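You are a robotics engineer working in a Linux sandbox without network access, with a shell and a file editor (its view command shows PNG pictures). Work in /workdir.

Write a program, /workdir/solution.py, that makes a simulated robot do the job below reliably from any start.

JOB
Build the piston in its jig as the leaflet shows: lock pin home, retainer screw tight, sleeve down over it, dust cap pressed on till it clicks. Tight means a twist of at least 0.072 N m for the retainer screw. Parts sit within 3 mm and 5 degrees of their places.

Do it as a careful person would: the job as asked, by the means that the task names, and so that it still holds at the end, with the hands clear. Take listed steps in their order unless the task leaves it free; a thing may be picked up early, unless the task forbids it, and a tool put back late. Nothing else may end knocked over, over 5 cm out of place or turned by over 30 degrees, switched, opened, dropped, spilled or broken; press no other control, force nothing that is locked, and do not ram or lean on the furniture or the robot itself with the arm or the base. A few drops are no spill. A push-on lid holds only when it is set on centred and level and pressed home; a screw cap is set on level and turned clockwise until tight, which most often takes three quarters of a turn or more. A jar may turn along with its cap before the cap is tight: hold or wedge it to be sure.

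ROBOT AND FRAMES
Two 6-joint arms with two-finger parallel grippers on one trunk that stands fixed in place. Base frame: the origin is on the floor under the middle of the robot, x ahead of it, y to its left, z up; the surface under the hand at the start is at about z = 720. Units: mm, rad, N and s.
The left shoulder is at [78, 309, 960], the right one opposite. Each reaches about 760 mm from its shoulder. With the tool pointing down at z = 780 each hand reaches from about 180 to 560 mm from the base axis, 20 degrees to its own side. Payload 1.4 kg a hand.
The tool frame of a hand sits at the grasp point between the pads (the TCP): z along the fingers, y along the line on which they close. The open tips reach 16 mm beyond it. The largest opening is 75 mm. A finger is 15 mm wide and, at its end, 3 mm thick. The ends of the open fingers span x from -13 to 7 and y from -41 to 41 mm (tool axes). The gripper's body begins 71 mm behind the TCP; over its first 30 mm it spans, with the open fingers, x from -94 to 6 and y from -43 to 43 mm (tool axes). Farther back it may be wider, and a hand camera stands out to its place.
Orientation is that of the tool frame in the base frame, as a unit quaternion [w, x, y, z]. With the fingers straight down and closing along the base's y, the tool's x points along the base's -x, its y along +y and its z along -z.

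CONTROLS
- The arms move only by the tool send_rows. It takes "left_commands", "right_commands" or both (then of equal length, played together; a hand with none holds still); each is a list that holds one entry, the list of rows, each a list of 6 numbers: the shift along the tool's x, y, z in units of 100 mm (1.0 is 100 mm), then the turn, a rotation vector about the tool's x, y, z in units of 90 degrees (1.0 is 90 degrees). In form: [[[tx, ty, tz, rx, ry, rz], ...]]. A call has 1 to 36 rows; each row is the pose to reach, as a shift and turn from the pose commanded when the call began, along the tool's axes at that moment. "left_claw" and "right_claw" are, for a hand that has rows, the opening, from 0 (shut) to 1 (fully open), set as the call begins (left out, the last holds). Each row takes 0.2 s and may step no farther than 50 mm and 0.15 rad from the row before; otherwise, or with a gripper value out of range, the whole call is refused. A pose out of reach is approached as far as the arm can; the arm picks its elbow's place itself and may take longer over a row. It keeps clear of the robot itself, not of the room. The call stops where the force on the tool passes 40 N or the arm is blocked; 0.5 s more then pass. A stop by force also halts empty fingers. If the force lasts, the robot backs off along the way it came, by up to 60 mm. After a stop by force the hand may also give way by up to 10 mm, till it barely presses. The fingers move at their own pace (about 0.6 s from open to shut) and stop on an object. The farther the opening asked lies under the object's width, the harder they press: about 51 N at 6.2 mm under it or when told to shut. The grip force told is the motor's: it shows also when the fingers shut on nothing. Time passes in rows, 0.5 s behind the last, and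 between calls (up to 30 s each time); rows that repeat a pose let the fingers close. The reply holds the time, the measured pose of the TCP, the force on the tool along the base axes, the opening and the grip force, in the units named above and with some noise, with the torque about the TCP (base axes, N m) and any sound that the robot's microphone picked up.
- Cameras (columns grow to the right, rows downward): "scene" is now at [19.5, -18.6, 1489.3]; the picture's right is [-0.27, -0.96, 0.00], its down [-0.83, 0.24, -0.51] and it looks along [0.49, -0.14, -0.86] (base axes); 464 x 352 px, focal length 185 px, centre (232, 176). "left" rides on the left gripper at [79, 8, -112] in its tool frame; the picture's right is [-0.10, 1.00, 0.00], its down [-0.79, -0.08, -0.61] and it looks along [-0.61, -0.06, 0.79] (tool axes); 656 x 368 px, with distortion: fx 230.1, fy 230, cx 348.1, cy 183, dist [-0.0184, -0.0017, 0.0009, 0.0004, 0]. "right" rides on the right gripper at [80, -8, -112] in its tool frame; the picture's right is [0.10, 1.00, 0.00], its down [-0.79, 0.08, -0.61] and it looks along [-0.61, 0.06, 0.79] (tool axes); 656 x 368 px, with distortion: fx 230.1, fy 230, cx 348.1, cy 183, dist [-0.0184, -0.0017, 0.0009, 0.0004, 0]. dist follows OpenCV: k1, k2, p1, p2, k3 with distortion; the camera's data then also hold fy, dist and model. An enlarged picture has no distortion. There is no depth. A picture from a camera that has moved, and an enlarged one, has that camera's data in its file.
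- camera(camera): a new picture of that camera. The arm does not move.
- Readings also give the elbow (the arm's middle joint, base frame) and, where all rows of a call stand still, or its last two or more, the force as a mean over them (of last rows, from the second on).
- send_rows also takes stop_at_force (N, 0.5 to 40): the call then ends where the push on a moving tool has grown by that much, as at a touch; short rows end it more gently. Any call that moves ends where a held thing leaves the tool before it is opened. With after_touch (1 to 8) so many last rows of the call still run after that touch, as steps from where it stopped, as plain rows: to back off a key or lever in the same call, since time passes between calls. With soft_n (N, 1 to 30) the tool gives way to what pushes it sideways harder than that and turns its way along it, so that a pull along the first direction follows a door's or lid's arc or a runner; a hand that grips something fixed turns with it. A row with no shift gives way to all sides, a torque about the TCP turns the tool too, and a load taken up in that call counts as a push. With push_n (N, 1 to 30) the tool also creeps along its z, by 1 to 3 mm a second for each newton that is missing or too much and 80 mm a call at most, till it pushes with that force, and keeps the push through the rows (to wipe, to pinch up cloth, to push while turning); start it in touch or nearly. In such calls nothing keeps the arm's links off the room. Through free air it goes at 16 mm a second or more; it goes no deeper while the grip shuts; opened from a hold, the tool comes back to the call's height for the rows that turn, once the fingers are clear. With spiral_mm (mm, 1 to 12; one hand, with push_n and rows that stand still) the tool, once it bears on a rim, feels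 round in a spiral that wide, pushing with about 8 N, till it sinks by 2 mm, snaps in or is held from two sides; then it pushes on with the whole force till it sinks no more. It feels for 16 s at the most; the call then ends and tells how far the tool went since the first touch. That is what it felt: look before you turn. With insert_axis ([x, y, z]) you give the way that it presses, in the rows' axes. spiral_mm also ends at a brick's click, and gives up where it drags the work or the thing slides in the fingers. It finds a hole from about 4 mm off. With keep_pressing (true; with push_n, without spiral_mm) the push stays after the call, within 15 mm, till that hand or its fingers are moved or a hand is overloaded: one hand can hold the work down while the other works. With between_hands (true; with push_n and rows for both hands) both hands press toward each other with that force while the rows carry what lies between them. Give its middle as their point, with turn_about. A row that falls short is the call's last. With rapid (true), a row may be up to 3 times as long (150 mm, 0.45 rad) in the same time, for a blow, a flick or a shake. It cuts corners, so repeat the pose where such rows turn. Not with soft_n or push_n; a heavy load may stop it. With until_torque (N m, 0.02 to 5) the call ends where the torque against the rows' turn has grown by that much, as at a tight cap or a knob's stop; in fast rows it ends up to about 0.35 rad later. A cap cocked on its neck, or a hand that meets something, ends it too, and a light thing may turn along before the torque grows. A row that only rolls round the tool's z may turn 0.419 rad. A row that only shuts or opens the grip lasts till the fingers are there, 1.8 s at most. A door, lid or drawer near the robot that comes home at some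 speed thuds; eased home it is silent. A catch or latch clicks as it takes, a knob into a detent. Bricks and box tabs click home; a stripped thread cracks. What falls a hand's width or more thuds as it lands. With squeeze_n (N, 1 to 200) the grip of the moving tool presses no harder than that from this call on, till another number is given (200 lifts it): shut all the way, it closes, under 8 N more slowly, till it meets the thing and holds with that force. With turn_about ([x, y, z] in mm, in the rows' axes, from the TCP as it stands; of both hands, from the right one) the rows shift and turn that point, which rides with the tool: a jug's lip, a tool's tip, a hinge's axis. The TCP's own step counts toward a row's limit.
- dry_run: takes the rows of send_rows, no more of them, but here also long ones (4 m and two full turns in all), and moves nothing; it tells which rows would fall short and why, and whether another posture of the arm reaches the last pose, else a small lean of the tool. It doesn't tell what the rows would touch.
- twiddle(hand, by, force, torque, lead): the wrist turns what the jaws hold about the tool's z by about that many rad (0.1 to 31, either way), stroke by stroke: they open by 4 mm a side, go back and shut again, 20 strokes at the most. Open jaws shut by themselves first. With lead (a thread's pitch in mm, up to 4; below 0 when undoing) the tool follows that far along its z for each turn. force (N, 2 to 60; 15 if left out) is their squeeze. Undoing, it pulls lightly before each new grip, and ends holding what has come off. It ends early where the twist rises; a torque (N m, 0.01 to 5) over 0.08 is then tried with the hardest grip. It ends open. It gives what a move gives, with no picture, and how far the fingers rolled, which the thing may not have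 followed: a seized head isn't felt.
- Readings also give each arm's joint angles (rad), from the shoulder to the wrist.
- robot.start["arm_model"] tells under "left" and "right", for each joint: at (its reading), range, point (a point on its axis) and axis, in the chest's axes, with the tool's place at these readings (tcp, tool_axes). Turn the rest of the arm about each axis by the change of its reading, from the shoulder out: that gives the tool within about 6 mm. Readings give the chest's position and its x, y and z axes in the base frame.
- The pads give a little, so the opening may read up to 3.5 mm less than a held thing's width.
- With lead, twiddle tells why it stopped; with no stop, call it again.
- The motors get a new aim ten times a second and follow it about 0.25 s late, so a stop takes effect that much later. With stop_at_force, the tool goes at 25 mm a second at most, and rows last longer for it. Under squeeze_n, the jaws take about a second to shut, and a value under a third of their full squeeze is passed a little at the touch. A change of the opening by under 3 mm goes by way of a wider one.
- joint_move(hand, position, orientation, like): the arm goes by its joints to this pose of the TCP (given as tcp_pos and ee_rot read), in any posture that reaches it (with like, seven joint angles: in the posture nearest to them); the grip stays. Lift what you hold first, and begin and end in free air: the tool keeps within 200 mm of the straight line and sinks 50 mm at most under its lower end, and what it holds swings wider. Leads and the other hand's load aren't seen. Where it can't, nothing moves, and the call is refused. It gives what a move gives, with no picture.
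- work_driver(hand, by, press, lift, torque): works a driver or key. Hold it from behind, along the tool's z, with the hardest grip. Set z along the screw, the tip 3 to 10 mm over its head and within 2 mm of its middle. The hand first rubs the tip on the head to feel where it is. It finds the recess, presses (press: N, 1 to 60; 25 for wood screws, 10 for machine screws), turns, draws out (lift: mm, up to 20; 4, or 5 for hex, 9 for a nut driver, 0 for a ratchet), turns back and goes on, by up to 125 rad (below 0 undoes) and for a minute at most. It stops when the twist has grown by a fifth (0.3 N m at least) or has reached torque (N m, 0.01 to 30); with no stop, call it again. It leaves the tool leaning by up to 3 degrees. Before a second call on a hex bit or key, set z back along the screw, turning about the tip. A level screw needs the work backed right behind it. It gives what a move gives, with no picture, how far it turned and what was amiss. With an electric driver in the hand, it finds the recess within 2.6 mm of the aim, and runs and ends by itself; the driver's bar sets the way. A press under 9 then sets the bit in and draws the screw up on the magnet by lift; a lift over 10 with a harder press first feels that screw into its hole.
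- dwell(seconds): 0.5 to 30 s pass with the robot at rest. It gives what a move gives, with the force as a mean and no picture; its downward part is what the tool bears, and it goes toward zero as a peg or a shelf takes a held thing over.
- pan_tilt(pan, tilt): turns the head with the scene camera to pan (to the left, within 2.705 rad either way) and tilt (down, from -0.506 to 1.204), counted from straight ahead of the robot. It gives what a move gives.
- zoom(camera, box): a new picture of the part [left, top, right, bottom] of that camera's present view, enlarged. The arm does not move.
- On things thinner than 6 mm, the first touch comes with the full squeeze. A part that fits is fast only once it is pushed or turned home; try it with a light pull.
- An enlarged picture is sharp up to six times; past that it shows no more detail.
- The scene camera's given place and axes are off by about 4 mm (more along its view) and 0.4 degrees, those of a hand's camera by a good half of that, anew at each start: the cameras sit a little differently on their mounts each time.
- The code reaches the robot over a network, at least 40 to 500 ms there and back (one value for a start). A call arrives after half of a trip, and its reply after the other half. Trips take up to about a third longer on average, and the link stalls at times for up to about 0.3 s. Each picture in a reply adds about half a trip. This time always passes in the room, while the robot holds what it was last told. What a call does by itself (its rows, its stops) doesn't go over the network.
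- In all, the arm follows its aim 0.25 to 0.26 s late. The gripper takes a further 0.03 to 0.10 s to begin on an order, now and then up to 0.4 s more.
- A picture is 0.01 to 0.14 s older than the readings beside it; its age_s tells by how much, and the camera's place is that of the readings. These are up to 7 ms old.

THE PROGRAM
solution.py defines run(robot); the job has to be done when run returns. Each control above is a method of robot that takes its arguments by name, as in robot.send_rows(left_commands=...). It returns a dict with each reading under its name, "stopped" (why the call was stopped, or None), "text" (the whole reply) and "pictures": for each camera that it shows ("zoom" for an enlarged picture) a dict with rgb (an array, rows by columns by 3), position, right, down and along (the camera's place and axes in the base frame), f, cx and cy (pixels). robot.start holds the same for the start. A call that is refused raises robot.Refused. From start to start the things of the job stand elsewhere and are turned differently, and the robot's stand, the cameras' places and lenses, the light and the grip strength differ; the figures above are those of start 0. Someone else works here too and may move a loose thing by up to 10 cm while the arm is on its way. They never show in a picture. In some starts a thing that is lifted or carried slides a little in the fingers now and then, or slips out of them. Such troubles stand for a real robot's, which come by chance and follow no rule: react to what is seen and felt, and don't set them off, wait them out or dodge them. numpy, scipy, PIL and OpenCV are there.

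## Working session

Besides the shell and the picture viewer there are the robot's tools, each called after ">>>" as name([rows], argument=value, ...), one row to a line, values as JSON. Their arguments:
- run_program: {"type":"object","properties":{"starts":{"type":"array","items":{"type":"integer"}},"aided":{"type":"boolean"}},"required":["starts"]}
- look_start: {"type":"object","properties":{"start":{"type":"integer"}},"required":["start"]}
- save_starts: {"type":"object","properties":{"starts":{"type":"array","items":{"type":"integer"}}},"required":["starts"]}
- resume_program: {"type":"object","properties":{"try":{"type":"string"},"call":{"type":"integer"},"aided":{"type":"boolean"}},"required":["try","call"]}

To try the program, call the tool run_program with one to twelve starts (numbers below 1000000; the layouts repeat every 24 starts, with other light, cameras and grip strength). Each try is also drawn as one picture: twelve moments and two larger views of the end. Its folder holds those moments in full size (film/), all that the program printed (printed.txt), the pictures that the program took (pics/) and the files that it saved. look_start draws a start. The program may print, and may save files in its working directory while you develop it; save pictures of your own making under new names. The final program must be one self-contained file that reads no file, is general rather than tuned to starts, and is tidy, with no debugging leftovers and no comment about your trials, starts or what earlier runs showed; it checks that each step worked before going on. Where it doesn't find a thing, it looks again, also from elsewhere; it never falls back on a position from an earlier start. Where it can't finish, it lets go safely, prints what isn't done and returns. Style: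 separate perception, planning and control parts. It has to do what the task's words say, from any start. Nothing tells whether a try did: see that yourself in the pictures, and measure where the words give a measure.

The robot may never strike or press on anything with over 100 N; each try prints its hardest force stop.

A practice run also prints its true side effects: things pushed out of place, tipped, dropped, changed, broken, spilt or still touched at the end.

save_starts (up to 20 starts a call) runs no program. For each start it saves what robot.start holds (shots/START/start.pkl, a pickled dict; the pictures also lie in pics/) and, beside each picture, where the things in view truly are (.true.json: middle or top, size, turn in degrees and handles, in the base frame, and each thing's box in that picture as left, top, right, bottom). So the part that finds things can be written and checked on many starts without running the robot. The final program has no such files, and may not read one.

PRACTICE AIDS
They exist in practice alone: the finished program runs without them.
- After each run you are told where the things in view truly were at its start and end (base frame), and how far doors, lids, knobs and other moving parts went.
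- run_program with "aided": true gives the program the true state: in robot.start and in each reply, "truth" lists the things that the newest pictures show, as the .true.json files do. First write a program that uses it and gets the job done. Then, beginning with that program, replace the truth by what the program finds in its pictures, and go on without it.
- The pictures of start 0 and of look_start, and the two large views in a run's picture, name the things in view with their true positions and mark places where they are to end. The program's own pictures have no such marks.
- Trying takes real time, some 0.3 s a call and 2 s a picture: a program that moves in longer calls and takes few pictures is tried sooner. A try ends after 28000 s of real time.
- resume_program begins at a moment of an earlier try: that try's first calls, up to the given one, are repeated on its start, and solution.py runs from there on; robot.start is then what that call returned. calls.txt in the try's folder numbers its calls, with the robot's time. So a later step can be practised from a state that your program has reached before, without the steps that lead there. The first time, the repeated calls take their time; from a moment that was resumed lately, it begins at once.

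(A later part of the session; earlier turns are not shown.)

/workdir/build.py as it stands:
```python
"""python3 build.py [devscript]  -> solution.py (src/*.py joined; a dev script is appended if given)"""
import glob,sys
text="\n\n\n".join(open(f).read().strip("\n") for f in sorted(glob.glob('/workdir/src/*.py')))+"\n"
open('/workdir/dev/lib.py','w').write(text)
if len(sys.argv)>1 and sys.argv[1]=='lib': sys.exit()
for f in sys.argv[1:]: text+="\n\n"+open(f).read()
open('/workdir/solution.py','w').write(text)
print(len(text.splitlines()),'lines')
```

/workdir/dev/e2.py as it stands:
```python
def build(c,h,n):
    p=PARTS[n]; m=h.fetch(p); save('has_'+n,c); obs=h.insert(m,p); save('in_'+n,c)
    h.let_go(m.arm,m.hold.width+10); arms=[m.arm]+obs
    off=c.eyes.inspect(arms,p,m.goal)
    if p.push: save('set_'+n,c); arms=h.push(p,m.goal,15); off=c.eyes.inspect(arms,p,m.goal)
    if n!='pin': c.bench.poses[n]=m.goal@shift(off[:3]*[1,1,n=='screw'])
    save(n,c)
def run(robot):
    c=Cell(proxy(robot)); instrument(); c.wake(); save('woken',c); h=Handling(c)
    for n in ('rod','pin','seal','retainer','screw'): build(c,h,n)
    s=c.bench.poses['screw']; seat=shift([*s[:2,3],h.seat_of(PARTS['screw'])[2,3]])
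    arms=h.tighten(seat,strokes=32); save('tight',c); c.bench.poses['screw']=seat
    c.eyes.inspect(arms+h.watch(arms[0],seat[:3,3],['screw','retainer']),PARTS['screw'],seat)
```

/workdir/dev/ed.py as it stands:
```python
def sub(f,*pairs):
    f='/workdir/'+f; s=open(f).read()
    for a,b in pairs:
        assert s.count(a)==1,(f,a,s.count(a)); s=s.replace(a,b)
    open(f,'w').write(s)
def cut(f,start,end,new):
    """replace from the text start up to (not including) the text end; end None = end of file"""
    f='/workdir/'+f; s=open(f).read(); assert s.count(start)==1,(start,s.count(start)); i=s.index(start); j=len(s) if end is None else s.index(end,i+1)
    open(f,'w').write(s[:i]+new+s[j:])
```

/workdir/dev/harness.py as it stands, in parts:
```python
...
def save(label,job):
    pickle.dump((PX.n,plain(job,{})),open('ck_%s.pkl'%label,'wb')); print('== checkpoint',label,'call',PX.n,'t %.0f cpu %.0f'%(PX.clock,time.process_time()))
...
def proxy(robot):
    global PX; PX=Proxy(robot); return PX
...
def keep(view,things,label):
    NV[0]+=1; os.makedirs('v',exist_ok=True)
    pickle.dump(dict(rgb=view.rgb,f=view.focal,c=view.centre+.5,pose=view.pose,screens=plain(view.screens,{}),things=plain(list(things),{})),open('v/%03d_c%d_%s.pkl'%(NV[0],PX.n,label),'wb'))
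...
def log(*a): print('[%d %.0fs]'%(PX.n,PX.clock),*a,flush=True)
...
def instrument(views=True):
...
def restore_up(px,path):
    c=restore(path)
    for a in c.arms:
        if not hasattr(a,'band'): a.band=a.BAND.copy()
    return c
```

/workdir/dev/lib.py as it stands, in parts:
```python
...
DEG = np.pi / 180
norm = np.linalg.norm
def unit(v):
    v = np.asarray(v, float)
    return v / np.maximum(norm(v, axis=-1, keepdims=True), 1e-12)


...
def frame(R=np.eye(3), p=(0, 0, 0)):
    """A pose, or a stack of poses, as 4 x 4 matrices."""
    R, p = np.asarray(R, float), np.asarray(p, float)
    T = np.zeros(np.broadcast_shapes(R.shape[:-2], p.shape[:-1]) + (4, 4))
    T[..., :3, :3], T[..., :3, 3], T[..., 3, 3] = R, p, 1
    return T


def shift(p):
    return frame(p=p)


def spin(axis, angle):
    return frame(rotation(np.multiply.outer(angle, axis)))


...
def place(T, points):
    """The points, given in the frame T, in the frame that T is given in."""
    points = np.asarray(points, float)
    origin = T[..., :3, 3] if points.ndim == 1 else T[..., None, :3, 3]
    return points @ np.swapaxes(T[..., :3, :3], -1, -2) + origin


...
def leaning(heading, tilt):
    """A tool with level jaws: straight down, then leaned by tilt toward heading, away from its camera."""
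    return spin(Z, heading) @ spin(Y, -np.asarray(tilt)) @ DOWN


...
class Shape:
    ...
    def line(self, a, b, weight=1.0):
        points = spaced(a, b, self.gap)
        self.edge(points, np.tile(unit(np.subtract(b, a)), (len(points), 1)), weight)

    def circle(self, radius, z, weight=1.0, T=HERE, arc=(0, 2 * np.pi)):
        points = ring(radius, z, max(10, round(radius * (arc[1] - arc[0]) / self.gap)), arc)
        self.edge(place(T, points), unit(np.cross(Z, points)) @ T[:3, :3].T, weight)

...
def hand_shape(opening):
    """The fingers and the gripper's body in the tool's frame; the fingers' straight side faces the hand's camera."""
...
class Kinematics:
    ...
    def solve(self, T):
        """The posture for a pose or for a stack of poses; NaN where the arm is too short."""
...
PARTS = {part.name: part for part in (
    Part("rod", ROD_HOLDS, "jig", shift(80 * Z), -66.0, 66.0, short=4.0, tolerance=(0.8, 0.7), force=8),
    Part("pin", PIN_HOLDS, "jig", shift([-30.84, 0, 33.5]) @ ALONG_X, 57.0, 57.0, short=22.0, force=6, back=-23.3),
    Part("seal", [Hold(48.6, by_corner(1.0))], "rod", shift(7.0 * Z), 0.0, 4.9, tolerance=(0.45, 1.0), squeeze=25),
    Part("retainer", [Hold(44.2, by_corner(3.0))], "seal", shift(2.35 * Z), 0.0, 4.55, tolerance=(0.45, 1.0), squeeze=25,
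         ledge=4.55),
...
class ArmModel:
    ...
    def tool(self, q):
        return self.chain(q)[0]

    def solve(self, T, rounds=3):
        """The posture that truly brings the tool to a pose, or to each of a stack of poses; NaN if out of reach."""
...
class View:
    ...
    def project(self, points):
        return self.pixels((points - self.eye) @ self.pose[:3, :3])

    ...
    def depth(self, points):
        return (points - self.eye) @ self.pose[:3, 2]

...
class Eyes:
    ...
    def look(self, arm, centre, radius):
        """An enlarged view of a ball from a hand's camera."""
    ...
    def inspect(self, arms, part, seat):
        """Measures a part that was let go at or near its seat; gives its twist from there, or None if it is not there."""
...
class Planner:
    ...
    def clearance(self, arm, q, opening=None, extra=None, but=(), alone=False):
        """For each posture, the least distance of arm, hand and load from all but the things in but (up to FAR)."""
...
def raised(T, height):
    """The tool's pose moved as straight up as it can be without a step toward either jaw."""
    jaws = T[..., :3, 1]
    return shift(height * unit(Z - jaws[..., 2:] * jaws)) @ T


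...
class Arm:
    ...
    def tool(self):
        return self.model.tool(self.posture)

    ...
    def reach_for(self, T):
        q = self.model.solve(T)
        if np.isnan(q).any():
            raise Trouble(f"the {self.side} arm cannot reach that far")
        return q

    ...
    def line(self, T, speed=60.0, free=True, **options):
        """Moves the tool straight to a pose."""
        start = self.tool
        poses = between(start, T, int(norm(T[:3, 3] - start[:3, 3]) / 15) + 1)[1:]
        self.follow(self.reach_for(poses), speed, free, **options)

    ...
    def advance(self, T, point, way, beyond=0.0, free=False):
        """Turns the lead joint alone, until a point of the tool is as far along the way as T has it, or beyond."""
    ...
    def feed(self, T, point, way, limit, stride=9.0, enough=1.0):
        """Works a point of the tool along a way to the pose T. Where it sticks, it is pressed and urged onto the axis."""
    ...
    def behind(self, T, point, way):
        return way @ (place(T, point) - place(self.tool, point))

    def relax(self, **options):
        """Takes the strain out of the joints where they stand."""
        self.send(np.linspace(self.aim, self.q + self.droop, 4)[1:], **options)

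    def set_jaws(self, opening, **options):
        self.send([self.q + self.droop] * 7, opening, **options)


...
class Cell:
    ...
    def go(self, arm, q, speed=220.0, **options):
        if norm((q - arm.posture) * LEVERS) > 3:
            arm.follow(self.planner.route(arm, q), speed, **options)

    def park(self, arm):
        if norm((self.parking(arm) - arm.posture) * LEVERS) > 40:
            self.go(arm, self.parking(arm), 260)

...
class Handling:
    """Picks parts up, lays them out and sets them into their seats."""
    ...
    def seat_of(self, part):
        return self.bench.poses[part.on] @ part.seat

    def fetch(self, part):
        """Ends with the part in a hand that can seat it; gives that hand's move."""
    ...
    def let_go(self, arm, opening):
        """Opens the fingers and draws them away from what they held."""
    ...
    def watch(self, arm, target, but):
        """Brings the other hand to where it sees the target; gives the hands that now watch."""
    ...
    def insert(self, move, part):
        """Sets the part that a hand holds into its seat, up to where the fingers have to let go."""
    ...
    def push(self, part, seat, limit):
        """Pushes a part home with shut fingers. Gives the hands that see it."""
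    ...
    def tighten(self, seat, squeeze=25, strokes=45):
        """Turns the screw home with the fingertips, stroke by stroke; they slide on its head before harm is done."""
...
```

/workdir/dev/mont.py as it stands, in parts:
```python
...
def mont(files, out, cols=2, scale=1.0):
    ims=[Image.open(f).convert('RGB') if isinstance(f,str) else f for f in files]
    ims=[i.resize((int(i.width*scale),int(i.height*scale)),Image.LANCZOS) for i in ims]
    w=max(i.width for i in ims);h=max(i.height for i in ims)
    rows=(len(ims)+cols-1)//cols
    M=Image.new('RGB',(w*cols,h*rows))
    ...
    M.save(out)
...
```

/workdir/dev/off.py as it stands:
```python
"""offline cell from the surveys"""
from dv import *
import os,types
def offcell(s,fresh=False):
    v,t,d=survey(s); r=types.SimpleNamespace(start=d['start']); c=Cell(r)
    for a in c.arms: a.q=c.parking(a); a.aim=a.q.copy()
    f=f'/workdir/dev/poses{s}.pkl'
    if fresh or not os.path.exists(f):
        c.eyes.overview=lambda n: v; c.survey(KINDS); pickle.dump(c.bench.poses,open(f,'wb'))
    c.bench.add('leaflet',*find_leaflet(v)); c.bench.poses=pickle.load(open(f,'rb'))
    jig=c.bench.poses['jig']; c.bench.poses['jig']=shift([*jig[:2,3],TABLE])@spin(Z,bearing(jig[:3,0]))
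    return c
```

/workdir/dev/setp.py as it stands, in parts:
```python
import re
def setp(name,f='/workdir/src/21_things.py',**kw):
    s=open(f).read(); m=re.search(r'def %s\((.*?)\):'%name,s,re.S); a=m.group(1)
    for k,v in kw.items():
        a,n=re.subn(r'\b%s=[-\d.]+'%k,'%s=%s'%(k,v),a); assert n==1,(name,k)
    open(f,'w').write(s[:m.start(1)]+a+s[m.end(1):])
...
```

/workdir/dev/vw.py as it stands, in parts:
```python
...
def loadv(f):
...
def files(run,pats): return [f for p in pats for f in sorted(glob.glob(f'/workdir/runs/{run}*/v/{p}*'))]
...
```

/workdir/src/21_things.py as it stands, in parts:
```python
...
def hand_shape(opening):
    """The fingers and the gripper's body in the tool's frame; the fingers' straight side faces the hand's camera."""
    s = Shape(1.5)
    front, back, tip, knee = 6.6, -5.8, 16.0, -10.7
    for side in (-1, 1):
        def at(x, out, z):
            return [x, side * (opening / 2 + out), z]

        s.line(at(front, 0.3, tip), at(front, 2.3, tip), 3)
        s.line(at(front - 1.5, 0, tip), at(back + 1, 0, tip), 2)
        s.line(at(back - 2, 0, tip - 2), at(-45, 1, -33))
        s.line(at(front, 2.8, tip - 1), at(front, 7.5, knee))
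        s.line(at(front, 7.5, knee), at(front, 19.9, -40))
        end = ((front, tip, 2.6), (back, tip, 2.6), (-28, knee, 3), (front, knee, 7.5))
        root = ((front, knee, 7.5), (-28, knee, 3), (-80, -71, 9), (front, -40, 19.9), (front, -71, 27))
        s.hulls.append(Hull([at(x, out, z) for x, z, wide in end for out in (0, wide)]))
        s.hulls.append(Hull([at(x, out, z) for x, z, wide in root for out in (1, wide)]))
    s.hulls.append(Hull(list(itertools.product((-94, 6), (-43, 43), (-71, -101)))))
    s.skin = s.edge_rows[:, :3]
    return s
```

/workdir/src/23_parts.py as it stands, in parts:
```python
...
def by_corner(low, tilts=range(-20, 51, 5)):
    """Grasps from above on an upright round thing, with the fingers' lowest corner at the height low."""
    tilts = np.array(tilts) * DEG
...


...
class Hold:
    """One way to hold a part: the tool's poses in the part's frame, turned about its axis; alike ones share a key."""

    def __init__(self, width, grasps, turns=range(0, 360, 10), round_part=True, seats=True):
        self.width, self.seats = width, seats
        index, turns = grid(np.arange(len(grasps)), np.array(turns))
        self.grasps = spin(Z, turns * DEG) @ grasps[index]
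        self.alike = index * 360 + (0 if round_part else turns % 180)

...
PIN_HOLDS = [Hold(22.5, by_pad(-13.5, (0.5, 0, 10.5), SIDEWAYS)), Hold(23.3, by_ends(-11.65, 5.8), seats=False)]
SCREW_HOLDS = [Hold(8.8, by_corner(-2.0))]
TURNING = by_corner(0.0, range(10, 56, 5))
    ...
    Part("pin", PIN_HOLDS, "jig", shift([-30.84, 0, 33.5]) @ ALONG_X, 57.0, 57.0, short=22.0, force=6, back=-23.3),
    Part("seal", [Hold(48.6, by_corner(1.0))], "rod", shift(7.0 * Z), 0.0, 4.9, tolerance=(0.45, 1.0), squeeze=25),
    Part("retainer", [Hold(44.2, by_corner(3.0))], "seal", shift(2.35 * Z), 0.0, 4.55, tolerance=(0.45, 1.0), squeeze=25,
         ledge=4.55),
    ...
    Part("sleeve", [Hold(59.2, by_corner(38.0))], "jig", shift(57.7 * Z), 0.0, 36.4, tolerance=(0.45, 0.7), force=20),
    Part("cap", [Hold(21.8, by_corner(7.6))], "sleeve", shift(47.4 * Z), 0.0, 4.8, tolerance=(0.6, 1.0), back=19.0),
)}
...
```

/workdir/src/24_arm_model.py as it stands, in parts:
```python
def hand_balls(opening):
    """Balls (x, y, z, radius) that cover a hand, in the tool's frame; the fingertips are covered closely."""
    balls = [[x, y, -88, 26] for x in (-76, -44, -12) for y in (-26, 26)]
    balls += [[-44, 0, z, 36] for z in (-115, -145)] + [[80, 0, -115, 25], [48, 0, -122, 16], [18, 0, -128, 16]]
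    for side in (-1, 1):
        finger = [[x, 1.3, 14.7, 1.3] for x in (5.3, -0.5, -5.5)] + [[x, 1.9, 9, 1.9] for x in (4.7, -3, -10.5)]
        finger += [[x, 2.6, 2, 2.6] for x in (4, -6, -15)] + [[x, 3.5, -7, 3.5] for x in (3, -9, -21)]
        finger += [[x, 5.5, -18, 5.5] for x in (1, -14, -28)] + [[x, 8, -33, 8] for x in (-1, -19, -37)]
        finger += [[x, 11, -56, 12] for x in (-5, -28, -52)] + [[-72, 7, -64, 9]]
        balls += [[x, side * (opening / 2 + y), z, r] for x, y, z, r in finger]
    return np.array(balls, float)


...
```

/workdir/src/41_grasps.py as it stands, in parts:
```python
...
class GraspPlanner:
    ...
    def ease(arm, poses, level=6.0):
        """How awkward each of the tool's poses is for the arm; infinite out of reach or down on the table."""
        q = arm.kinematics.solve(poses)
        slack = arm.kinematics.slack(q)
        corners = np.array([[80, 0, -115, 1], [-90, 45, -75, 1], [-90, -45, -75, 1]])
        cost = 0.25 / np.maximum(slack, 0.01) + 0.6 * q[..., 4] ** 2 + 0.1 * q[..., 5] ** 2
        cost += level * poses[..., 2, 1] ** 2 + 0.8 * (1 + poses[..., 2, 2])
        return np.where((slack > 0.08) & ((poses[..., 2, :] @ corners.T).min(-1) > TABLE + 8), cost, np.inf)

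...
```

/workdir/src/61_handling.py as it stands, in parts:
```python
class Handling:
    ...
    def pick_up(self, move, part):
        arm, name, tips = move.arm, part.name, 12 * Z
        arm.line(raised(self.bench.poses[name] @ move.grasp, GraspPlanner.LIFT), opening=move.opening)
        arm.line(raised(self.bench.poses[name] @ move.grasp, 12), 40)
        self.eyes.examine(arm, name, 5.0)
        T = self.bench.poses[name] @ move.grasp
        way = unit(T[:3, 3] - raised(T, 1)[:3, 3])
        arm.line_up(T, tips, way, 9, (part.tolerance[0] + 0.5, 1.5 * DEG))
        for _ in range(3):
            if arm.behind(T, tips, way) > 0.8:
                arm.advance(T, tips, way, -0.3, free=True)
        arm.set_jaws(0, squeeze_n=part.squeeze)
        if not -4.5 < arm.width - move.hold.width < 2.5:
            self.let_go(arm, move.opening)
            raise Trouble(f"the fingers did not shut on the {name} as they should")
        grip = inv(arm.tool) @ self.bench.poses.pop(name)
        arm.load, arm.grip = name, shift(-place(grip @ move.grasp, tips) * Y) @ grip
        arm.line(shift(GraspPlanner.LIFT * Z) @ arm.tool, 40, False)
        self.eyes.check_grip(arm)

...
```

View /tmp/a.png

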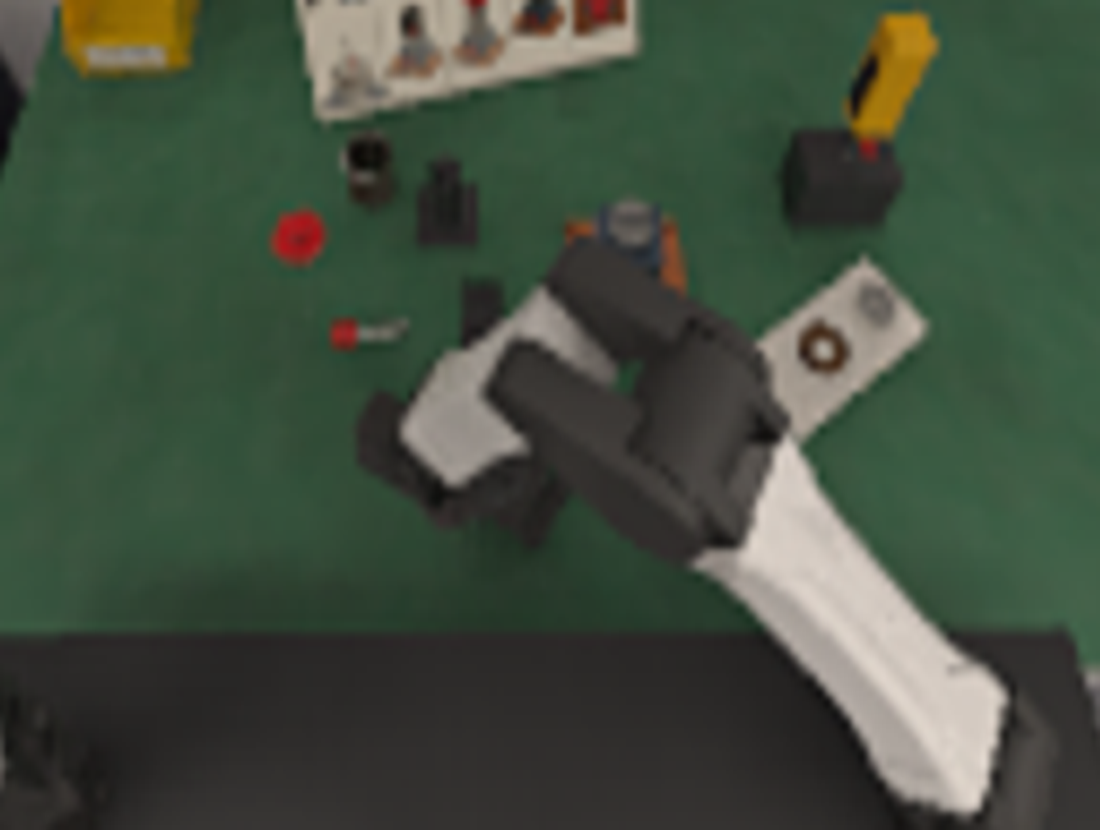

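```bash
cd /workdir; cat > dev/e3.py <<'E'
def run(robot):
    c=restore_up(proxy(robot),'/workdir/runs/023_start0/ck_woken.pkl'); instrument(); h=Handling(c); arm=c.arms[1]
    arm.set_jaws(65)
    for k,(head,tilt) in enumerate(((150,-46),(150,-60),(30,50))):
        T=shift([370,-210,765])@leaning(head*DEG,tilt*DEG)
        if tilt<0: T=shift([370,-210,785])@leaning((head-(0 if k else 0))*DEG,tilt*DEG)
        log('z',T[:3,2],'x',T[:3,0])
        c.go(arm,arm.reach_for(T)); arm.reserved=[arm.reach_for(shift(-20*Z)@T)]
        obs=h.watch(arm,place(T,[-45,0,-30])*[1,1,0]+735*Z,[]); arm.reserved=[]
        arm.feed(shift(-60*Z)@T,14*Z,-Z,2.0,8.0)
        U=arm.tool; log('blocked; corners',place(U,[[-5.8,33,16],[6.6,33,16],[-94,43,-71],[-94,-43,-71],[80,0,-112]])[:,2]-720,'tilt',np.arccos(-U[2,2])/DEG, PX.last['text'][-300:])
        for o in obs: keep(c.eyes.look(o,place(U,[-30,0,-40]),110),[(hand_shape(65),U)],'side')
        arm.relax(); arm.line(shift(50*Z)@arm.tool,40,False)
E
python3 build.py dev/harness.py dev/e3.py; cd dev; python3 - <<'E'
from off import *
c=offcell(0); arm=c.arms[1]
for head,tilt in ((150,-46),(150,-60),(30,50),(-150,-46),(180,-46),(0,-46)):
    T=shift([370,-210,785])@leaning(head*DEG,tilt*DEG); q=arm.model.solve(T); print(head,tilt,T[:3,2],q/DEG,c.planner.clearance(arm,q))
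E
```

```text
2216 lines
150 -46 [ 0.62 -0.36 -0.69] [  42.52   31.93   57.49 -106.91  -43.57  114.39] [25.83]
150 -60 [ 0.75 -0.43 -0.5 ] [  46.13   43.77   57.99 -124.55  -57.5   116.28] [-60.]
30 50 [ 0.66  0.38 -0.64] [  10.2    15.81   69.33 -133.95   15.09   13.03] [50.19]
-150 -46 [ 0.62  0.36 -0.69] [   4.7    37.16   77.93 -158.75   17.98 -161.83] [-60.]
180 -46 [ 0.72 -0.   -0.69] [  29.36   36.38   77.17 -156.14  -20.75  158.66] [-60.]
0 -46 [-0.72  0.   -0.69] [ 11.05  81.85 -50.42  14.61   7.96  -7.73] [-60.]
```

```bash
cd /workdir; cat > dev/e3.py <<'E'
def run(robot):
    c=restore_up(proxy(robot),'/workdir/runs/023_start0/ck_woken.pkl'); instrument(); h=Handling(c); arm=c.arms[1]
    arm.set_jaws(65); R=arm.model.tool(np.array([55.85,59.33,2.39,-43.49,-44.09,72.67])*DEG)[:3,:3]
    for k,T in enumerate((frame(R,[345,-190,770]),shift([345,-190,785])@frame(R)@spin(Y,12*DEG),shift([400,-230,770])@leaning(10*DEG,50*DEG))):
        log('z',T[:3,2],'x',T[:3,0])
        c.go(arm,arm.reach_for(T)); arm.reserved=[arm.reach_for(shift(-20*Z)@T)]
        obs=h.watch(arm,place(T,[-45,0,-30])*[1,1,0]+735*Z,[]); arm.reserved=[]
        arm.feed(shift(-60*Z)@T,14*Z,-Z,2.0,8.0)
        U=arm.tool; log('blocked; corners',place(U,[[-5.8,33,16],[6.6,33,16],[-94,43,-71],[-94,-43,-71],[80,0,-112]])[:,2]-720,'tilt',np.arccos(-U[2,2])/DEG, PX.last['text'][-300:])
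        for o in obs: keep(c.eyes.look(o,place(U,[-30,0,-40]),110),[(hand_shape(65),U)],'side')
        arm.relax(); arm.line(shift(50*Z)@arm.tool,40,False); c.park(c.arms[0])
E
python3 build.py dev/harness.py dev/e3.py; cd dev; python3 - <<'E'
from off import *
c=offcell(0); arm=c.arms[1]; R=arm.model.tool(np.array([55.85,59.33,2.39,-43.49,-44.09,72.67])*DEG)[:3,:3]
for T in (frame(R,[345,-190,770]),shift([345,-190,785])@frame(R)@spin(Y,12*DEG),shift([400,-230,770])@leaning(10*DEG,50*DEG)):
    q=arm.model.solve(T); print(T[:3,2],T[:3,0],q/DEG,c.planner.clearance(arm,q))
E
```

```text
2214 lines
[ 0.45 -0.57 -0.69] [ 0.53 -0.45  0.72] [ 50.23  43.2   35.11 -65.5  -45.59  80.28] [16.85]
[ 0.55 -0.65 -0.52] [ 0.42 -0.32  0.85] [ 53.02  48.37  32.01 -59.77 -56.51  72.56] [17.84]
[ 0.75  0.13 -0.64] [-0.63 -0.11 -0.77] [  12.26   23.62   65.09 -139.23   -1.74   -1.46] [25.79]
```

>>> resume_program(try="023_start0", call=47)

```text
start 0: the program ran to its end; ended at 376 s after 58 calls; force stops 0; side effects: none; picture: runs/024_start0/film.png
truly, at the start (base frame, mm): piston rod middle [392.0, -110.0, 741.0], turned 134.0 degrees; lock pin middle [450.0, 129.0, 729.0], turned -172.0 degrees; cup seal middle [421.0, -346.0, 745.0], turned -57.0 degrees; cup retainer middle [465.0, -413.0, 745.0], turned -57.0 degrees; flanged sleeve middle [620.0, 140.0, 746.0], turned -94.0 degrees; retainer screw middle [528.0, -54.0, 728.0], turned 20.0 degrees; dust cap middle [557.0, 221.0, 730.0], turned 96.0 degrees; white seal board middle [435.0, -367.0, 733.0], turned -57.0 degrees; electric cross screwdriver middle [599.0, -400.0, 879.0], turned -90.0 degrees; way bar (green end pushed in: it drives in; red: o middle [594.0, -400.0, 828.0],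 slid to 5.0 (shut -5.0, open 5.0); piston fork middle [580.0, 50.0, 758.0], turned -90.0 degrees
truly, at the end (base frame, mm): piston rod middle [392.0, -110.0, 741.0], turned 134.0 degrees; lock pin middle [450.0, 129.0, 729.0], turned -172.0 degrees; cup seal middle [421.0, -346.0, 745.0], turned -57.0 degrees; cup retainer middle [465.0, -413.0, 745.0], turned -57.0 degrees; flanged sleeve middle [620.0, 140.0, 746.0], turned -94.0 degrees; retainer screw middle [528.0, -54.0, 728.0], turned 20.0 degrees; dust cap middle [557.0, 221.0, 730.0], turned 96.0 degrees; white seal board middle [435.0, -367.0, 733.0], turned -57.0 degrees; way bar (green end pushed in: it drives in; red: o middle [594.0, -400.0, 828.0], slid to 5.0 (shut -5.0, open 5.0); electric cross screwdriver shaft middle [600.0, -400.0, 775.0], turned to -0.0 degrees (shut 0.0, open 360.0); electric cross screwdriver middle [599.0, -400.0, 879.0], turned -90.0 degrees; piston fork middle [580.0, 50.0, 758.0], turned -90.0 degrees
truly, parts that move: way bar (green end pushed in: it drives in; red: o slides from -5 (shut) to 5 (open) mm: 5 at the start, 5 to 5 on the way, 5 at the end; electric cross screwdriver shaft turns from 0 (shut) to 360 (open) degrees: -0 at the start, -0 to -0 on the way, -0 at the end
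ead [-1.6 -2.  11. ]
[80 283s]   lean F 2.0 off [ 0.06 -0.62  1.87] rot [ 0.87 -0.35 -0.75] read [-2.4 -2.1 10.7]
[81 287s]   lean F 2.0 off [-0.35  0.11  1.91] rot [ 0.85 -0.33 -0.55] read [-0.9 -3.4 11.4]
[82 290s]   lean F 2.0 off [-0.24  0.12  1.81] rot [ 0.91 -0.34 -0.6 ] read [-2.1 -2.8 10.8]
[82 290s] feed False left 44.6
[82 290s] blocked; corners [ 36.51  46.91  10.11   9.16 177.85] tilt 56.96734204075208 joint angles: [0.906, 0.892, 0.0, 2.094, 0.476, 2.553, -1.292]
right_elbow: [197.5, -122.3, 1124.7]
right joints allow a turn about the tool's z of: [1.92, -0.698]
chest position: [-0.1, 0.1, 959.9]
chest axes: [[1.0, 0.0, 0.0001], [0.0, 1.0, 0.0], [-0.0001, 0.0, 1.0]]
head pan, tilt: [0.002, 1.002]
[85 296s] line r off [ 0.46 -0.39 -1.18] rot [-0.75  0.63  0.23]
[86 303s] z [ 0.75  0.13 -0.64] x [-0.63 -0.11 -0.77]
[89 328s]   lean F 0.0 off [0.36 0.46 1.25] rot [ 0.37 -0.15 -0.05] read [ 0.2 -0.1  1.3]
[90 330s]   lean F 0.0 off [ 0.33 -0.5   0.39] rot [-0.34 -0.38 -0.08] read [-1.2 -0.5  1.6]
[91 332s]   lean F 0.0 off [1.46 0.17 1.09] rot [ 0.16 -0.15 -0.39] read [-0.3 -0.7  2.1]
[92 334s]   lean F 0.0 off [1.18 0.61 1.81] rot [-0.   -0.5   0.37] read [ 0.3 -1.3  1.9]
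[93 336s]   lean F 0.0 off [2.11 0.35 2.39] rot [ 0.18 -0.4  -0.34] read [-2.2 -0.4  3.1]
[94 338s]   lean F 0.0 off [4.7  0.69 7.6 ] rot [ 0.24 -1.88  0.09] read [-4.5 -1.1  7.5]
[95 340s]   lean F 1.0 off [ 1.8  -0.07  0.66] rot [ 0.07 -0.35 -0.1 ] read [ 1.2 -0.1 -1.3]
[96 343s]   lean F 2.1 off [1.15 1.36 1.3 ] rot [-0.   -0.24  0.43] read [0.8 0.  3.5]
[97 347s]   lean F 2.2 off [ 1.54 -1.58  1.46] rot [-0.02 -0.3  -0.58] read [2.4 0.9 4.2]
[98 350s]   lean F 2.4 off [0.82 0.25 0.98] rot [-0.07 -0.17  0.24] read [ 2.7 -2.9  5.6]
[99 354s]   lean F 2.6 off [0.71 0.15 0.92] rot [-0.03 -0.12  0.08] read [ 1.7 -1.   5.9]
[100 357s]   lean F 2.6 off [ 1.03 -0.81  1.02] rot [-0.01 -0.14 -0.06] read [0.7 0.1 5.4]
[101 361s]   lean F 2.6 off [0.77 0.21 1.12] rot [ 0.09 -0.15 -0.03] read [ 2.5 -0.8  5.1]
[101 361s] feed False left 25.4
[101 361s] blocked; corners [  9.65   0.13 133.12 133.03  25.72] tilt 50.16748295668447 3
right_joint angles: [0.232, 0.653, 0.0, 2.623, -0.93, 1.623, 0.054]
right_elbow: [234.8, -256.2, 1171.4]
right joints allow a turn about the tool's z of: [2.094, -1.745]
chest position: [0.0, 0.1, 959.9]
chest axes: [[1.0, 0.0, 0.0], [0.0, 1.0, 0.0], [0.0, 0.0, 1.0]]
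head pan, tilt: [0.002, 1.002]
[104 369s] line r off [ 0.83 -0.05  1.2 ] rot [ 0.07 -0.39 -0.09]
```

```bash
cd /workdir/dev; grep -E "blocked|z \[" ../runs/024_start0/printed.txt | cut -c1-150; grep -E "lean" ../runs/024_start0/printed.txt | head -14; python3 vw.py 024 '*side*' -c 2 -s 1
```

```text
[48 163s] z [ 0.48 -0.52 -0.7 ] x [ 0.5  -0.49  0.71]
[63 222s] blocked; corners [ 13.6   22.29  13.97  12.8  164.57] tilt 44.50420238060403 oint angles: [0.852, 0.824, 0.0, 2.152, 0.365, 2.349, -1.417]
[67 234s] z [ 0.58 -0.62 -0.54] x [ 0.39 -0.37  0.84]
[82 290s] blocked; corners [ 36.51  46.91  10.11   9.16 177.85] tilt 56.96734204075208 joint angles: [0.906, 0.892, 0.0, 2.094, 0.476, 2.553, -1.292]
[86 303s] z [ 0.75  0.13 -0.64] x [-0.63 -0.11 -0.77]
[101 361s] blocked; corners [  9.65   0.13 133.12 133.03  25.72] tilt 50.16748295668447 3
[51 187s]   lean F 0.0 off [3.2  4.46 1.15] rot [ 0.31 -0.31  0.52] read [-0.5  0.   2.4]
[52 189s]   lean F 0.0 off [0.8  1.81 0.46] rot [ 0.31 -0.31  0.  ] read [-0.6 -0.1  1.4]
[53 191s]   lean F 0.0 off [1.05 2.59 7.36] rot [ 0.14 -0.21 -0.  ] read [-5.7 -2.5 11.2]
[54 193s]   lean F 1.0 off [0.42 2.35 1.78] rot [ 0.27 -0.45 -0.13] read [-2.3  0.2 10.2]
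[55 196s]   lean F 2.1 off [-0.67  1.24 -1.45] rot [ 1.4   0.28 -0.45] read [-1.9  0.5 10.5]
[56 198s]   lean F 0.2 off [ 2.66  3.29 14.38] rot [-1.18 -1.22  0.61] read [-7.2 -3.2 15.5]
[57 200s]   lean F 1.0 off [1.32 3.08 7.29] rot [-0.58 -1.44  0.55] read [-3.6 -0.6 12.6]
[58 204s]   lean F 2.2 off [-1.8   0.99  2.34] rot [ 1.07  0.2  -0.8 ] read [-1.7 -0.3 13.8]
[59 207s]   lean F 2.3 off [-1.32  1.45  2.36] rot [ 1.22  0.11 -0.78] read [-3.5 -1.8 12.7]
[60 211s]   lean F 2.6 off [-0.71  1.48  2.63] rot [ 1.14  0.07 -0.73] read [-3.9  0.3 12.2]
[61 214s]   lean F 2.6 off [-0.58  1.51  2.54] rot [ 1.21  0.02 -0.67] read [-4.9  0.3 14.5]
[62 218s]   lean F 2.6 off [-0.91  1.52  2.48] rot [ 1.17  0.14 -0.72] read [-4.7 -0.9 13.6]
[63 222s]   lean F 2.6 off [-0.58  1.6   2.53] rot [ 1.15  0.09 -0.66] read [-4.3  0.  12.5]
[70 254s]   lean F 0.0 off [2.15 2.63 2.32] rot [ 0.87 -0.79 -0.  ] read [-0.1  0.1  1.8]
001_c64_side.pkl 002_c83_side.pkl 003_c102_side.pkl 
```

View /tmp/a.png

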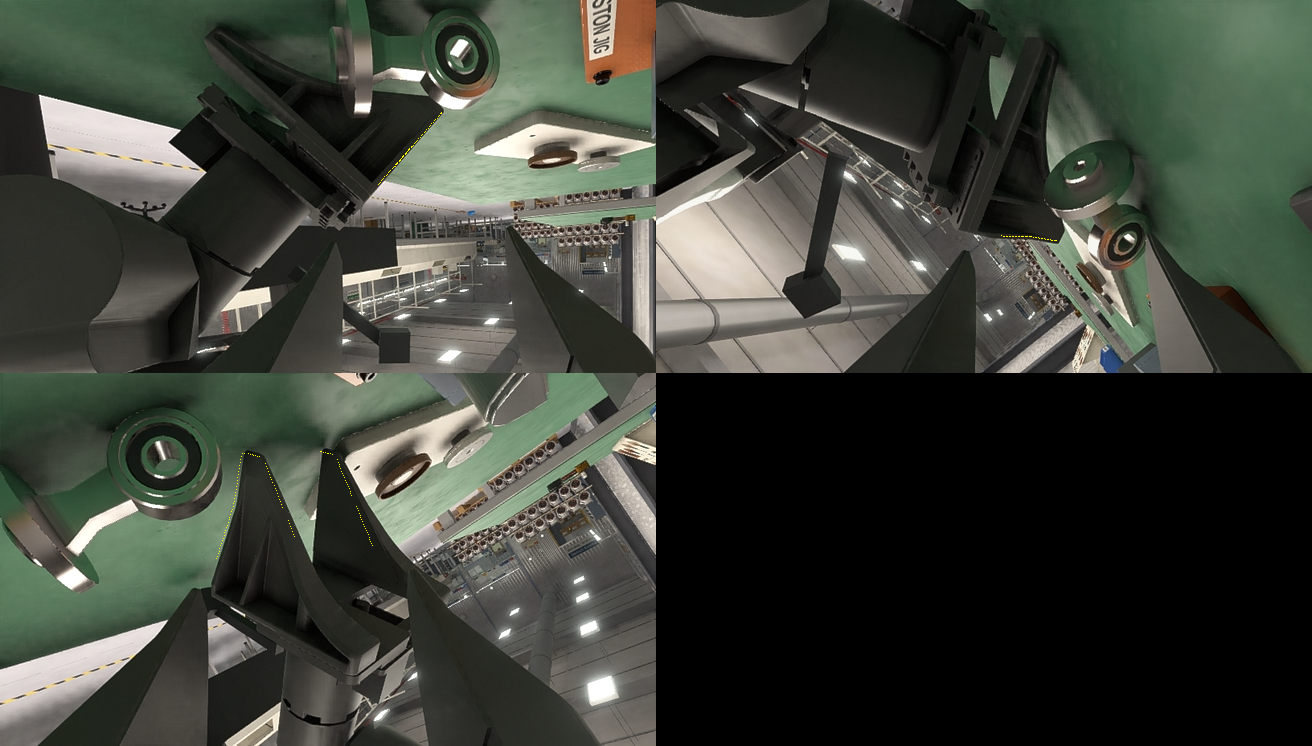

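```bash
cd /workdir/dev; python3 - <<'E'
from ed import *
sub('src/24_arm_model.py',("finger += [[x, 11, -56, 12] for x in (-5, -28, -52)] + [[-72, 7, -64, 9]]","finger += [[x, 11, -56, 12] for x in (-5, -28, -52)] + [[-55, 5, -44, 5], [-71, 9, -57, 10], [-86, 8, -59, 9.5]]"))
sub('src/21_things.py',("(-80, -71, 9), (front, -40, 19.9)","(-80, -62, 12), (front, -40, 19.9)"))
sub('src/41_grasps.py',("[-90, 45, -75, 1], [-90, -45, -75, 1]","[-90, 30, -55, 1], [-90, -30, -55, 1]"))
E
cd ..; python3 build.py lib; cd dev; cat > t17.py <<'E'
from vw import *
ims=[]
for f in files('024',['*side*']):
    v,th=loadv(f); U=th[0][1]; s=1.3; im=cv2.resize(v.rgb,None,fx=s,fy=s,interpolation=cv2.INTER_CUBIC)
    im=np.uint8(255*(im/255.)**.55)
    for b in hand_balls(65):
        p=place(U,b[:3]); uv=v.project(p)*s
        if v.depth(p)>30: cv2.circle(im,(int(uv[0]),int(uv[1])),int(b[3]*v.focal/v.depth(p)*s),(255,255,0),1)
    ims.append(Image.fromarray(im))
mont(ims,'/tmp/a.png',2)
E
python3 t17.py
```

```text
(no output)
```

View /tmp/a.png

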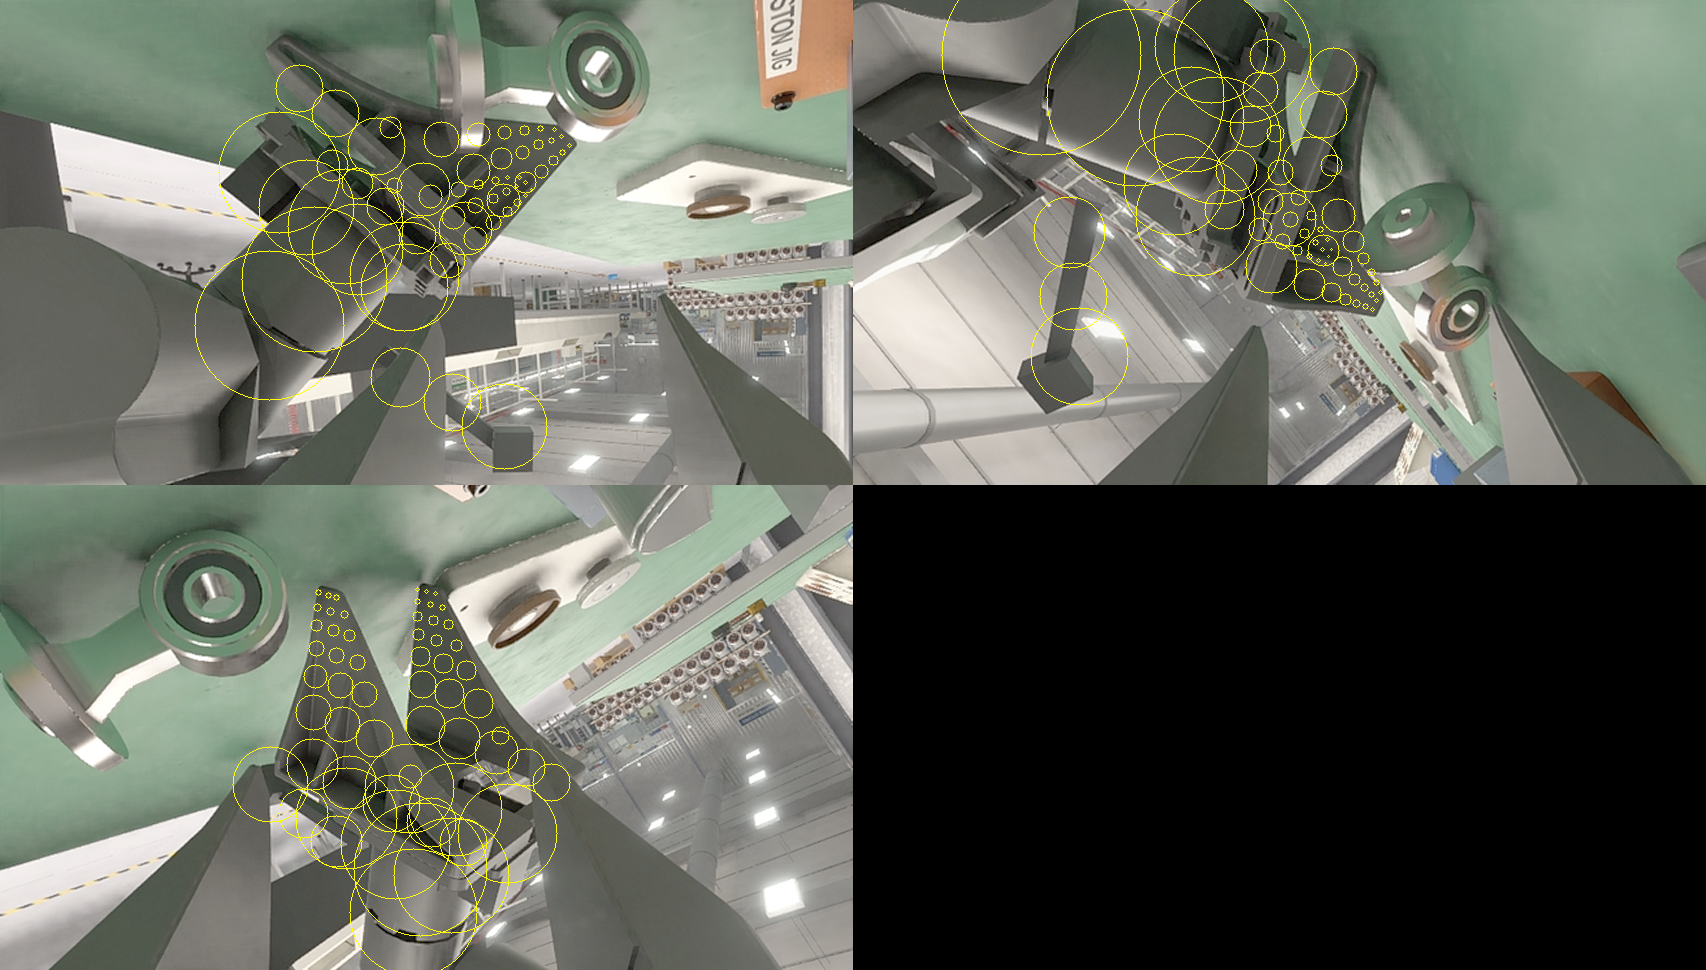

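```bash
cd /workdir/dev; python3 - <<'E'
from ed import *
sub('src/24_arm_model.py',("finger += [[x, 11, -56, 12] for x in (-5, -28, -52)] + [[-55, 5, -44, 5], [-71, 9, -57, 10], [-86, 8, -59, 9.5]]",
 "finger += [[x, 14, -55, 14] for x in (-6, -29, -52)] + [[-73, 14, -60, 13]] + [[-87, y, -59, 9.5] for y in (7, 21)]"),
 ("[[80, 0, -115, 25], [48, 0, -122, 16], [18, 0, -128, 16]]","[[86, 0, -120, 26], [48, 0, -124, 16], [18, 0, -128, 16]]"))
E
cd ..; python3 build.py lib; cd dev; cat t9.py; time python3 t9.py 2>&1 | grep -E "rod|pin|^[0-9]" | head -60
```

```text
from off import *
import sys
def desc(arm,T):
    q=arm.kinematics.solve(T); return 'tilt %d/slope %d slack %.2f'%(np.arccos(-T[2,2])/DEG*np.sign(-T[2,0]),abs(np.arcsin(T[2,1]))/DEG,arm.kinematics.slack(q))
for s in map(int,sys.argv[1:]):
    c=offcell(s); g=GraspPlanner(c.planner); b=c.bench; print('start',s)
    for n,p in PARTS.items():
        seat=b.poses[p.on]@p.seat
        if n=='screw': seat=seat
        for k in range(3):
            t0=time.time()
            try: m,direct=g.choose(p,seat)
            except Trouble as e: print('  ',n,e); break
            print('  %-8s %s h%d %s cost %.1f open %d'%(n,m.arm.side[0],p.holds.index(m.hold),'seat' if direct else 'LAY ',m.cost,m.opening-m.hold.width),'| pick',desc(m.arm,b.poses[n]@m.grasp),'| put',desc(m.arm,m.goal@m.grasp),'%.1fs'%(time.time()-t0))
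            if direct: break
            b.poses[n]=m.goal
        if n!='driver': b.poses[n]=seat
real	0m1.036s
user	0m1.134s
sys	0m0.098s
```

```bash
cd /workdir/dev; python3 - <<'E'
from ed import *
cut('src/61_handling.py','        way = unit(T[:3, 3] - raised(T, 1)[:3, 3])\n','        arm.set_jaws(0, squeeze_n=part.squeeze)','''        way = unit(T[:3, 3] - raised(T, 1)[:3, 3])
        for attempt in range(5):
            if attempt:
                arm.line(raised(T, 16), 40)
            arm.line(raised(T, 1), 30)
            if arm.behind(T, tips, way) > 1:
                arm.advance(T, tips, way, -0.3)
            if norm(place(arm.tool, tips) - place(T, tips)) < move.hold.leeway * (1 + 0.15 * attempt):
                break
''')
sub('src/23_parts.py',("round_part=True, seats=True):\n        self.width, self.seats = width, seats","round_part=True, seats=True, leeway=3.0):\n        self.width, self.seats, self.leeway = width, seats, leeway"),
 ("Hold(8.8, by_corner(-2.0))","Hold(8.8, by_corner(-2.0), leeway=1.4)"),("Hold(48.6, by_corner(1.0))","Hold(48.6, by_corner(1.0), leeway=1.7)"),
 ("Hold(44.2, by_corner(3.0))","Hold(44.2, by_corner(3.0), leeway=1.3)"),("Hold(21.8, by_corner(7.6))","Hold(21.8, by_corner(9.0), leeway=2.0)"))
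E
cd ..; python3 build.py dev/harness.py dev/e2.py; cd dev; time python3 t9.py 0 1 2 3 4 5 6 7 8 9 10 11 2>&1 | grep -E "rod|pin|start|LAY|no hand" | cut -c1-150
```

```text
2220 lines
start 0
  rod      r h0 seat cost 4.7 open 17 | pick tilt -38/slope 4 slack 0.69 | put tilt 48/slope 0 slack 0.52 0.4s
  pin      l h0 seat cost 4.5 open 18 | pick tilt 28/slope 0 slack 0.84 | put tilt 37/slope 10 slack 0.44 0.3s
start 1
  rod      r h0 seat cost 3.6 open 17 | pick tilt -34/slope 1 slack 0.55 | put tilt 40/slope 0 slack 1.21 0.4s
  pin      r h0 LAY  cost 6.9 open 18 | pick tilt 4/slope 0 slack 0.90 | put tilt 6/slope 0 slack 0.53 1.1s
  pin      r h0 seat cost 4.2 open 18 | pick tilt 9/slope 0 slack 0.58 | put tilt 14/slope 0 slack 0.91 0.3s
start 2
  rod      r h3 LAY  cost 8.1 open 18 | pick tilt 41/slope 3 slack 0.55 | put tilt 40/slope 4 slack 0.73 1.4s
  rod      l h0 seat cost 4.5 open 17 | pick tilt -37/slope 0 slack 0.54 | put tilt 48/slope 0 slack 0.54 0.4s
  pin      l h0 LAY  cost 7.0 open 18 | pick tilt 23/slope 0 slack 0.58 | put tilt 26/slope 0 slack 0.92 0.9s
  pin      r h0 seat cost 4.0 open 18 | pick tilt 8/slope 0 slack 0.71 | put tilt 14/slope 0 slack 1.13 0.3s
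start 3
  rod      l h0 seat cost 5.3 open 17 | pick tilt 40/slope 1 slack 0.82 | put tilt -40/slope 0 slack 0.37 0.4s
  pin      l h0 seat cost 3.9 open 18 | pick tilt 14/slope 0 slack 0.89 | put tilt 21/slope 0 slack 1.06 0.3s
start 4
   rod no hand can get at the rod
  pin      l h0 seat cost 3.8 open 18 | pick tilt 26/slope 0 slack 1.06 | put tilt 36/slope 0 slack 0.57 0.3s
start 5
  rod      r h0 seat cost 6.6 open 17 | pick tilt 27/slope 8 slack 1.11 | put tilt -59/slope 0 slack 0.26 0.3s
  pin      r h0 seat cost 3.8 open 18 | pick tilt 9/slope 0 slack 1.09 | put tilt 14/slope 0 slack 1.15 0.3s
start 6
  rod      r h0 LAY  cost 6.5 open 17 | pick tilt 18/slope 4 slack 0.85 | put tilt 18/slope 0 slack 1.14 1.4s
  rod      l h0 seat cost 4.5 open 17 | pick tilt -29/slope 0 slack 0.57 | put tilt 56/slope 0 slack 0.59 0.5s
  pin      r h0 seat cost 3.9 open 18 | pick tilt 6/slope 0 slack 0.83 | put tilt 14/slope 0 slack 1.06 0.3s
start 7
  rod      l h0 LAY  cost 6.5 open 17 | pick tilt 9/slope 0 slack 0.75 | put tilt 10/slope 0 slack 0.84 1.5s
  rod      l h0 seat cost 4.5 open 17 | pick tilt -30/slope 9 slack 0.47 | put tilt 56/slope 0 slack 0.72 0.4s
   pin no hand can get at the pin
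start 8
  rod      l h0 seat cost 5.7 open 17 | pick tilt -21/slope 0 slack 0.36 | put tilt 64/slope 0 slack 0.51 0.4s
  pin      r h0 seat cost 4.6 open 18 | pick tilt -1/slope 0 slack 0.34 | put tilt 7/slope 0 slack 0.79 0.3s
start 9
  rod      r h0 LAY  cost 7.0 open 17 | pick tilt -15/slope 0 slack 0.82 | put tilt -17/slope 9 slack 0.72 2.1s
  rod      r h0 seat cost 4.5 open 17 | pick tilt -37/slope 0 slack 0.73 | put tilt 48/slope 0 slack 0.52 0.4s
  pin      r h1 LAY  cost 8.4 open 17 | pick tilt 29/slope 0 slack 0.83 | put tilt 6/slope 5 slack 0.89 0.7s
  pin      r h0 seat cost 3.8 open 18 | pick tilt 9/slope 0 slack 0.91 | put tilt 14/slope 0 slack 1.00 0.3s
start 10
  rod      l h0 seat cost 4.8 open 17 | pick tilt -31/slope 0 slack 0.41 | put tilt 56/slope 0 slack 0.49 0.4s
  pin      r h0 seat cost 5.0 open 18 | pick tilt 12/slope 9 slack 0.33 | put tilt 14/slope 0 slack 0.85 0.2s
start 11
  rod      l h0 LAY  cost 6.6 open 17 | pick tilt 34/slope 0 slack 1.01 | put tilt 34/slope 0 slack 1.22 1.2s
  rod      r h0 seat cost 4.5 open 17 | pick tilt -37/slope 0 slack 0.74 | put tilt 48/slope 0 slack 0.54 0.4s
  pin      r h1 LAY  cost 8.9 open 17 | pick tilt 20/slope 2 slack 0.27 | put tilt 11/slope 5 slack 1.03 0.7s
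  pin      r h0 seat cost 3.9 open 18 | pick tilt 9/slope 0 slack 1.09 | put tilt 14/slope 0 slack 0.93 0.3s
real	0m47.549s
user	0m44.719s
sys	0m2.963s
```

```bash
cd /workdir; cat > dev/e2.py <<'E'
def build(c,h,n):
    p=PARTS[n]; m=h.fetch(p); save('has_'+n,c); obs=h.insert(m,p); save('in_'+n,c)
    h.let_go(m.arm,m.hold.width+10); arms=[m.arm]+obs
    off=c.eyes.inspect(arms,p,m.goal)
    if p.push: save('set_'+n,c); arms=h.push(p,m.goal,15); off=c.eyes.inspect(arms,p,m.goal)
    if n!='pin': c.bench.poses[n]=m.goal@shift(off[:3]*[1,1,n=='screw'])
    save(n,c)
def run(robot):
    c=restore_up(proxy(robot),'/workdir/runs/023_start0/ck_woken.pkl'); instrument(); h=Handling(c)
    for n in ('rod','pin','seal','retainer','screw'): build(c,h,n)
    s=c.bench.poses['screw']; seat=shift([*s[:2,3],h.seat_of(PARTS['screw'])[2,3]])
    arms=h.tighten(seat,strokes=32); save('tight',c); c.bench.poses['screw']=seat
    c.eyes.inspect(arms+h.watch(arms[0],seat[:3,3],['screw','retainer']),PARTS['screw'],seat)
E
python3 build.py dev/harness.py dev/e2.py
```

```text
2220 lines
```

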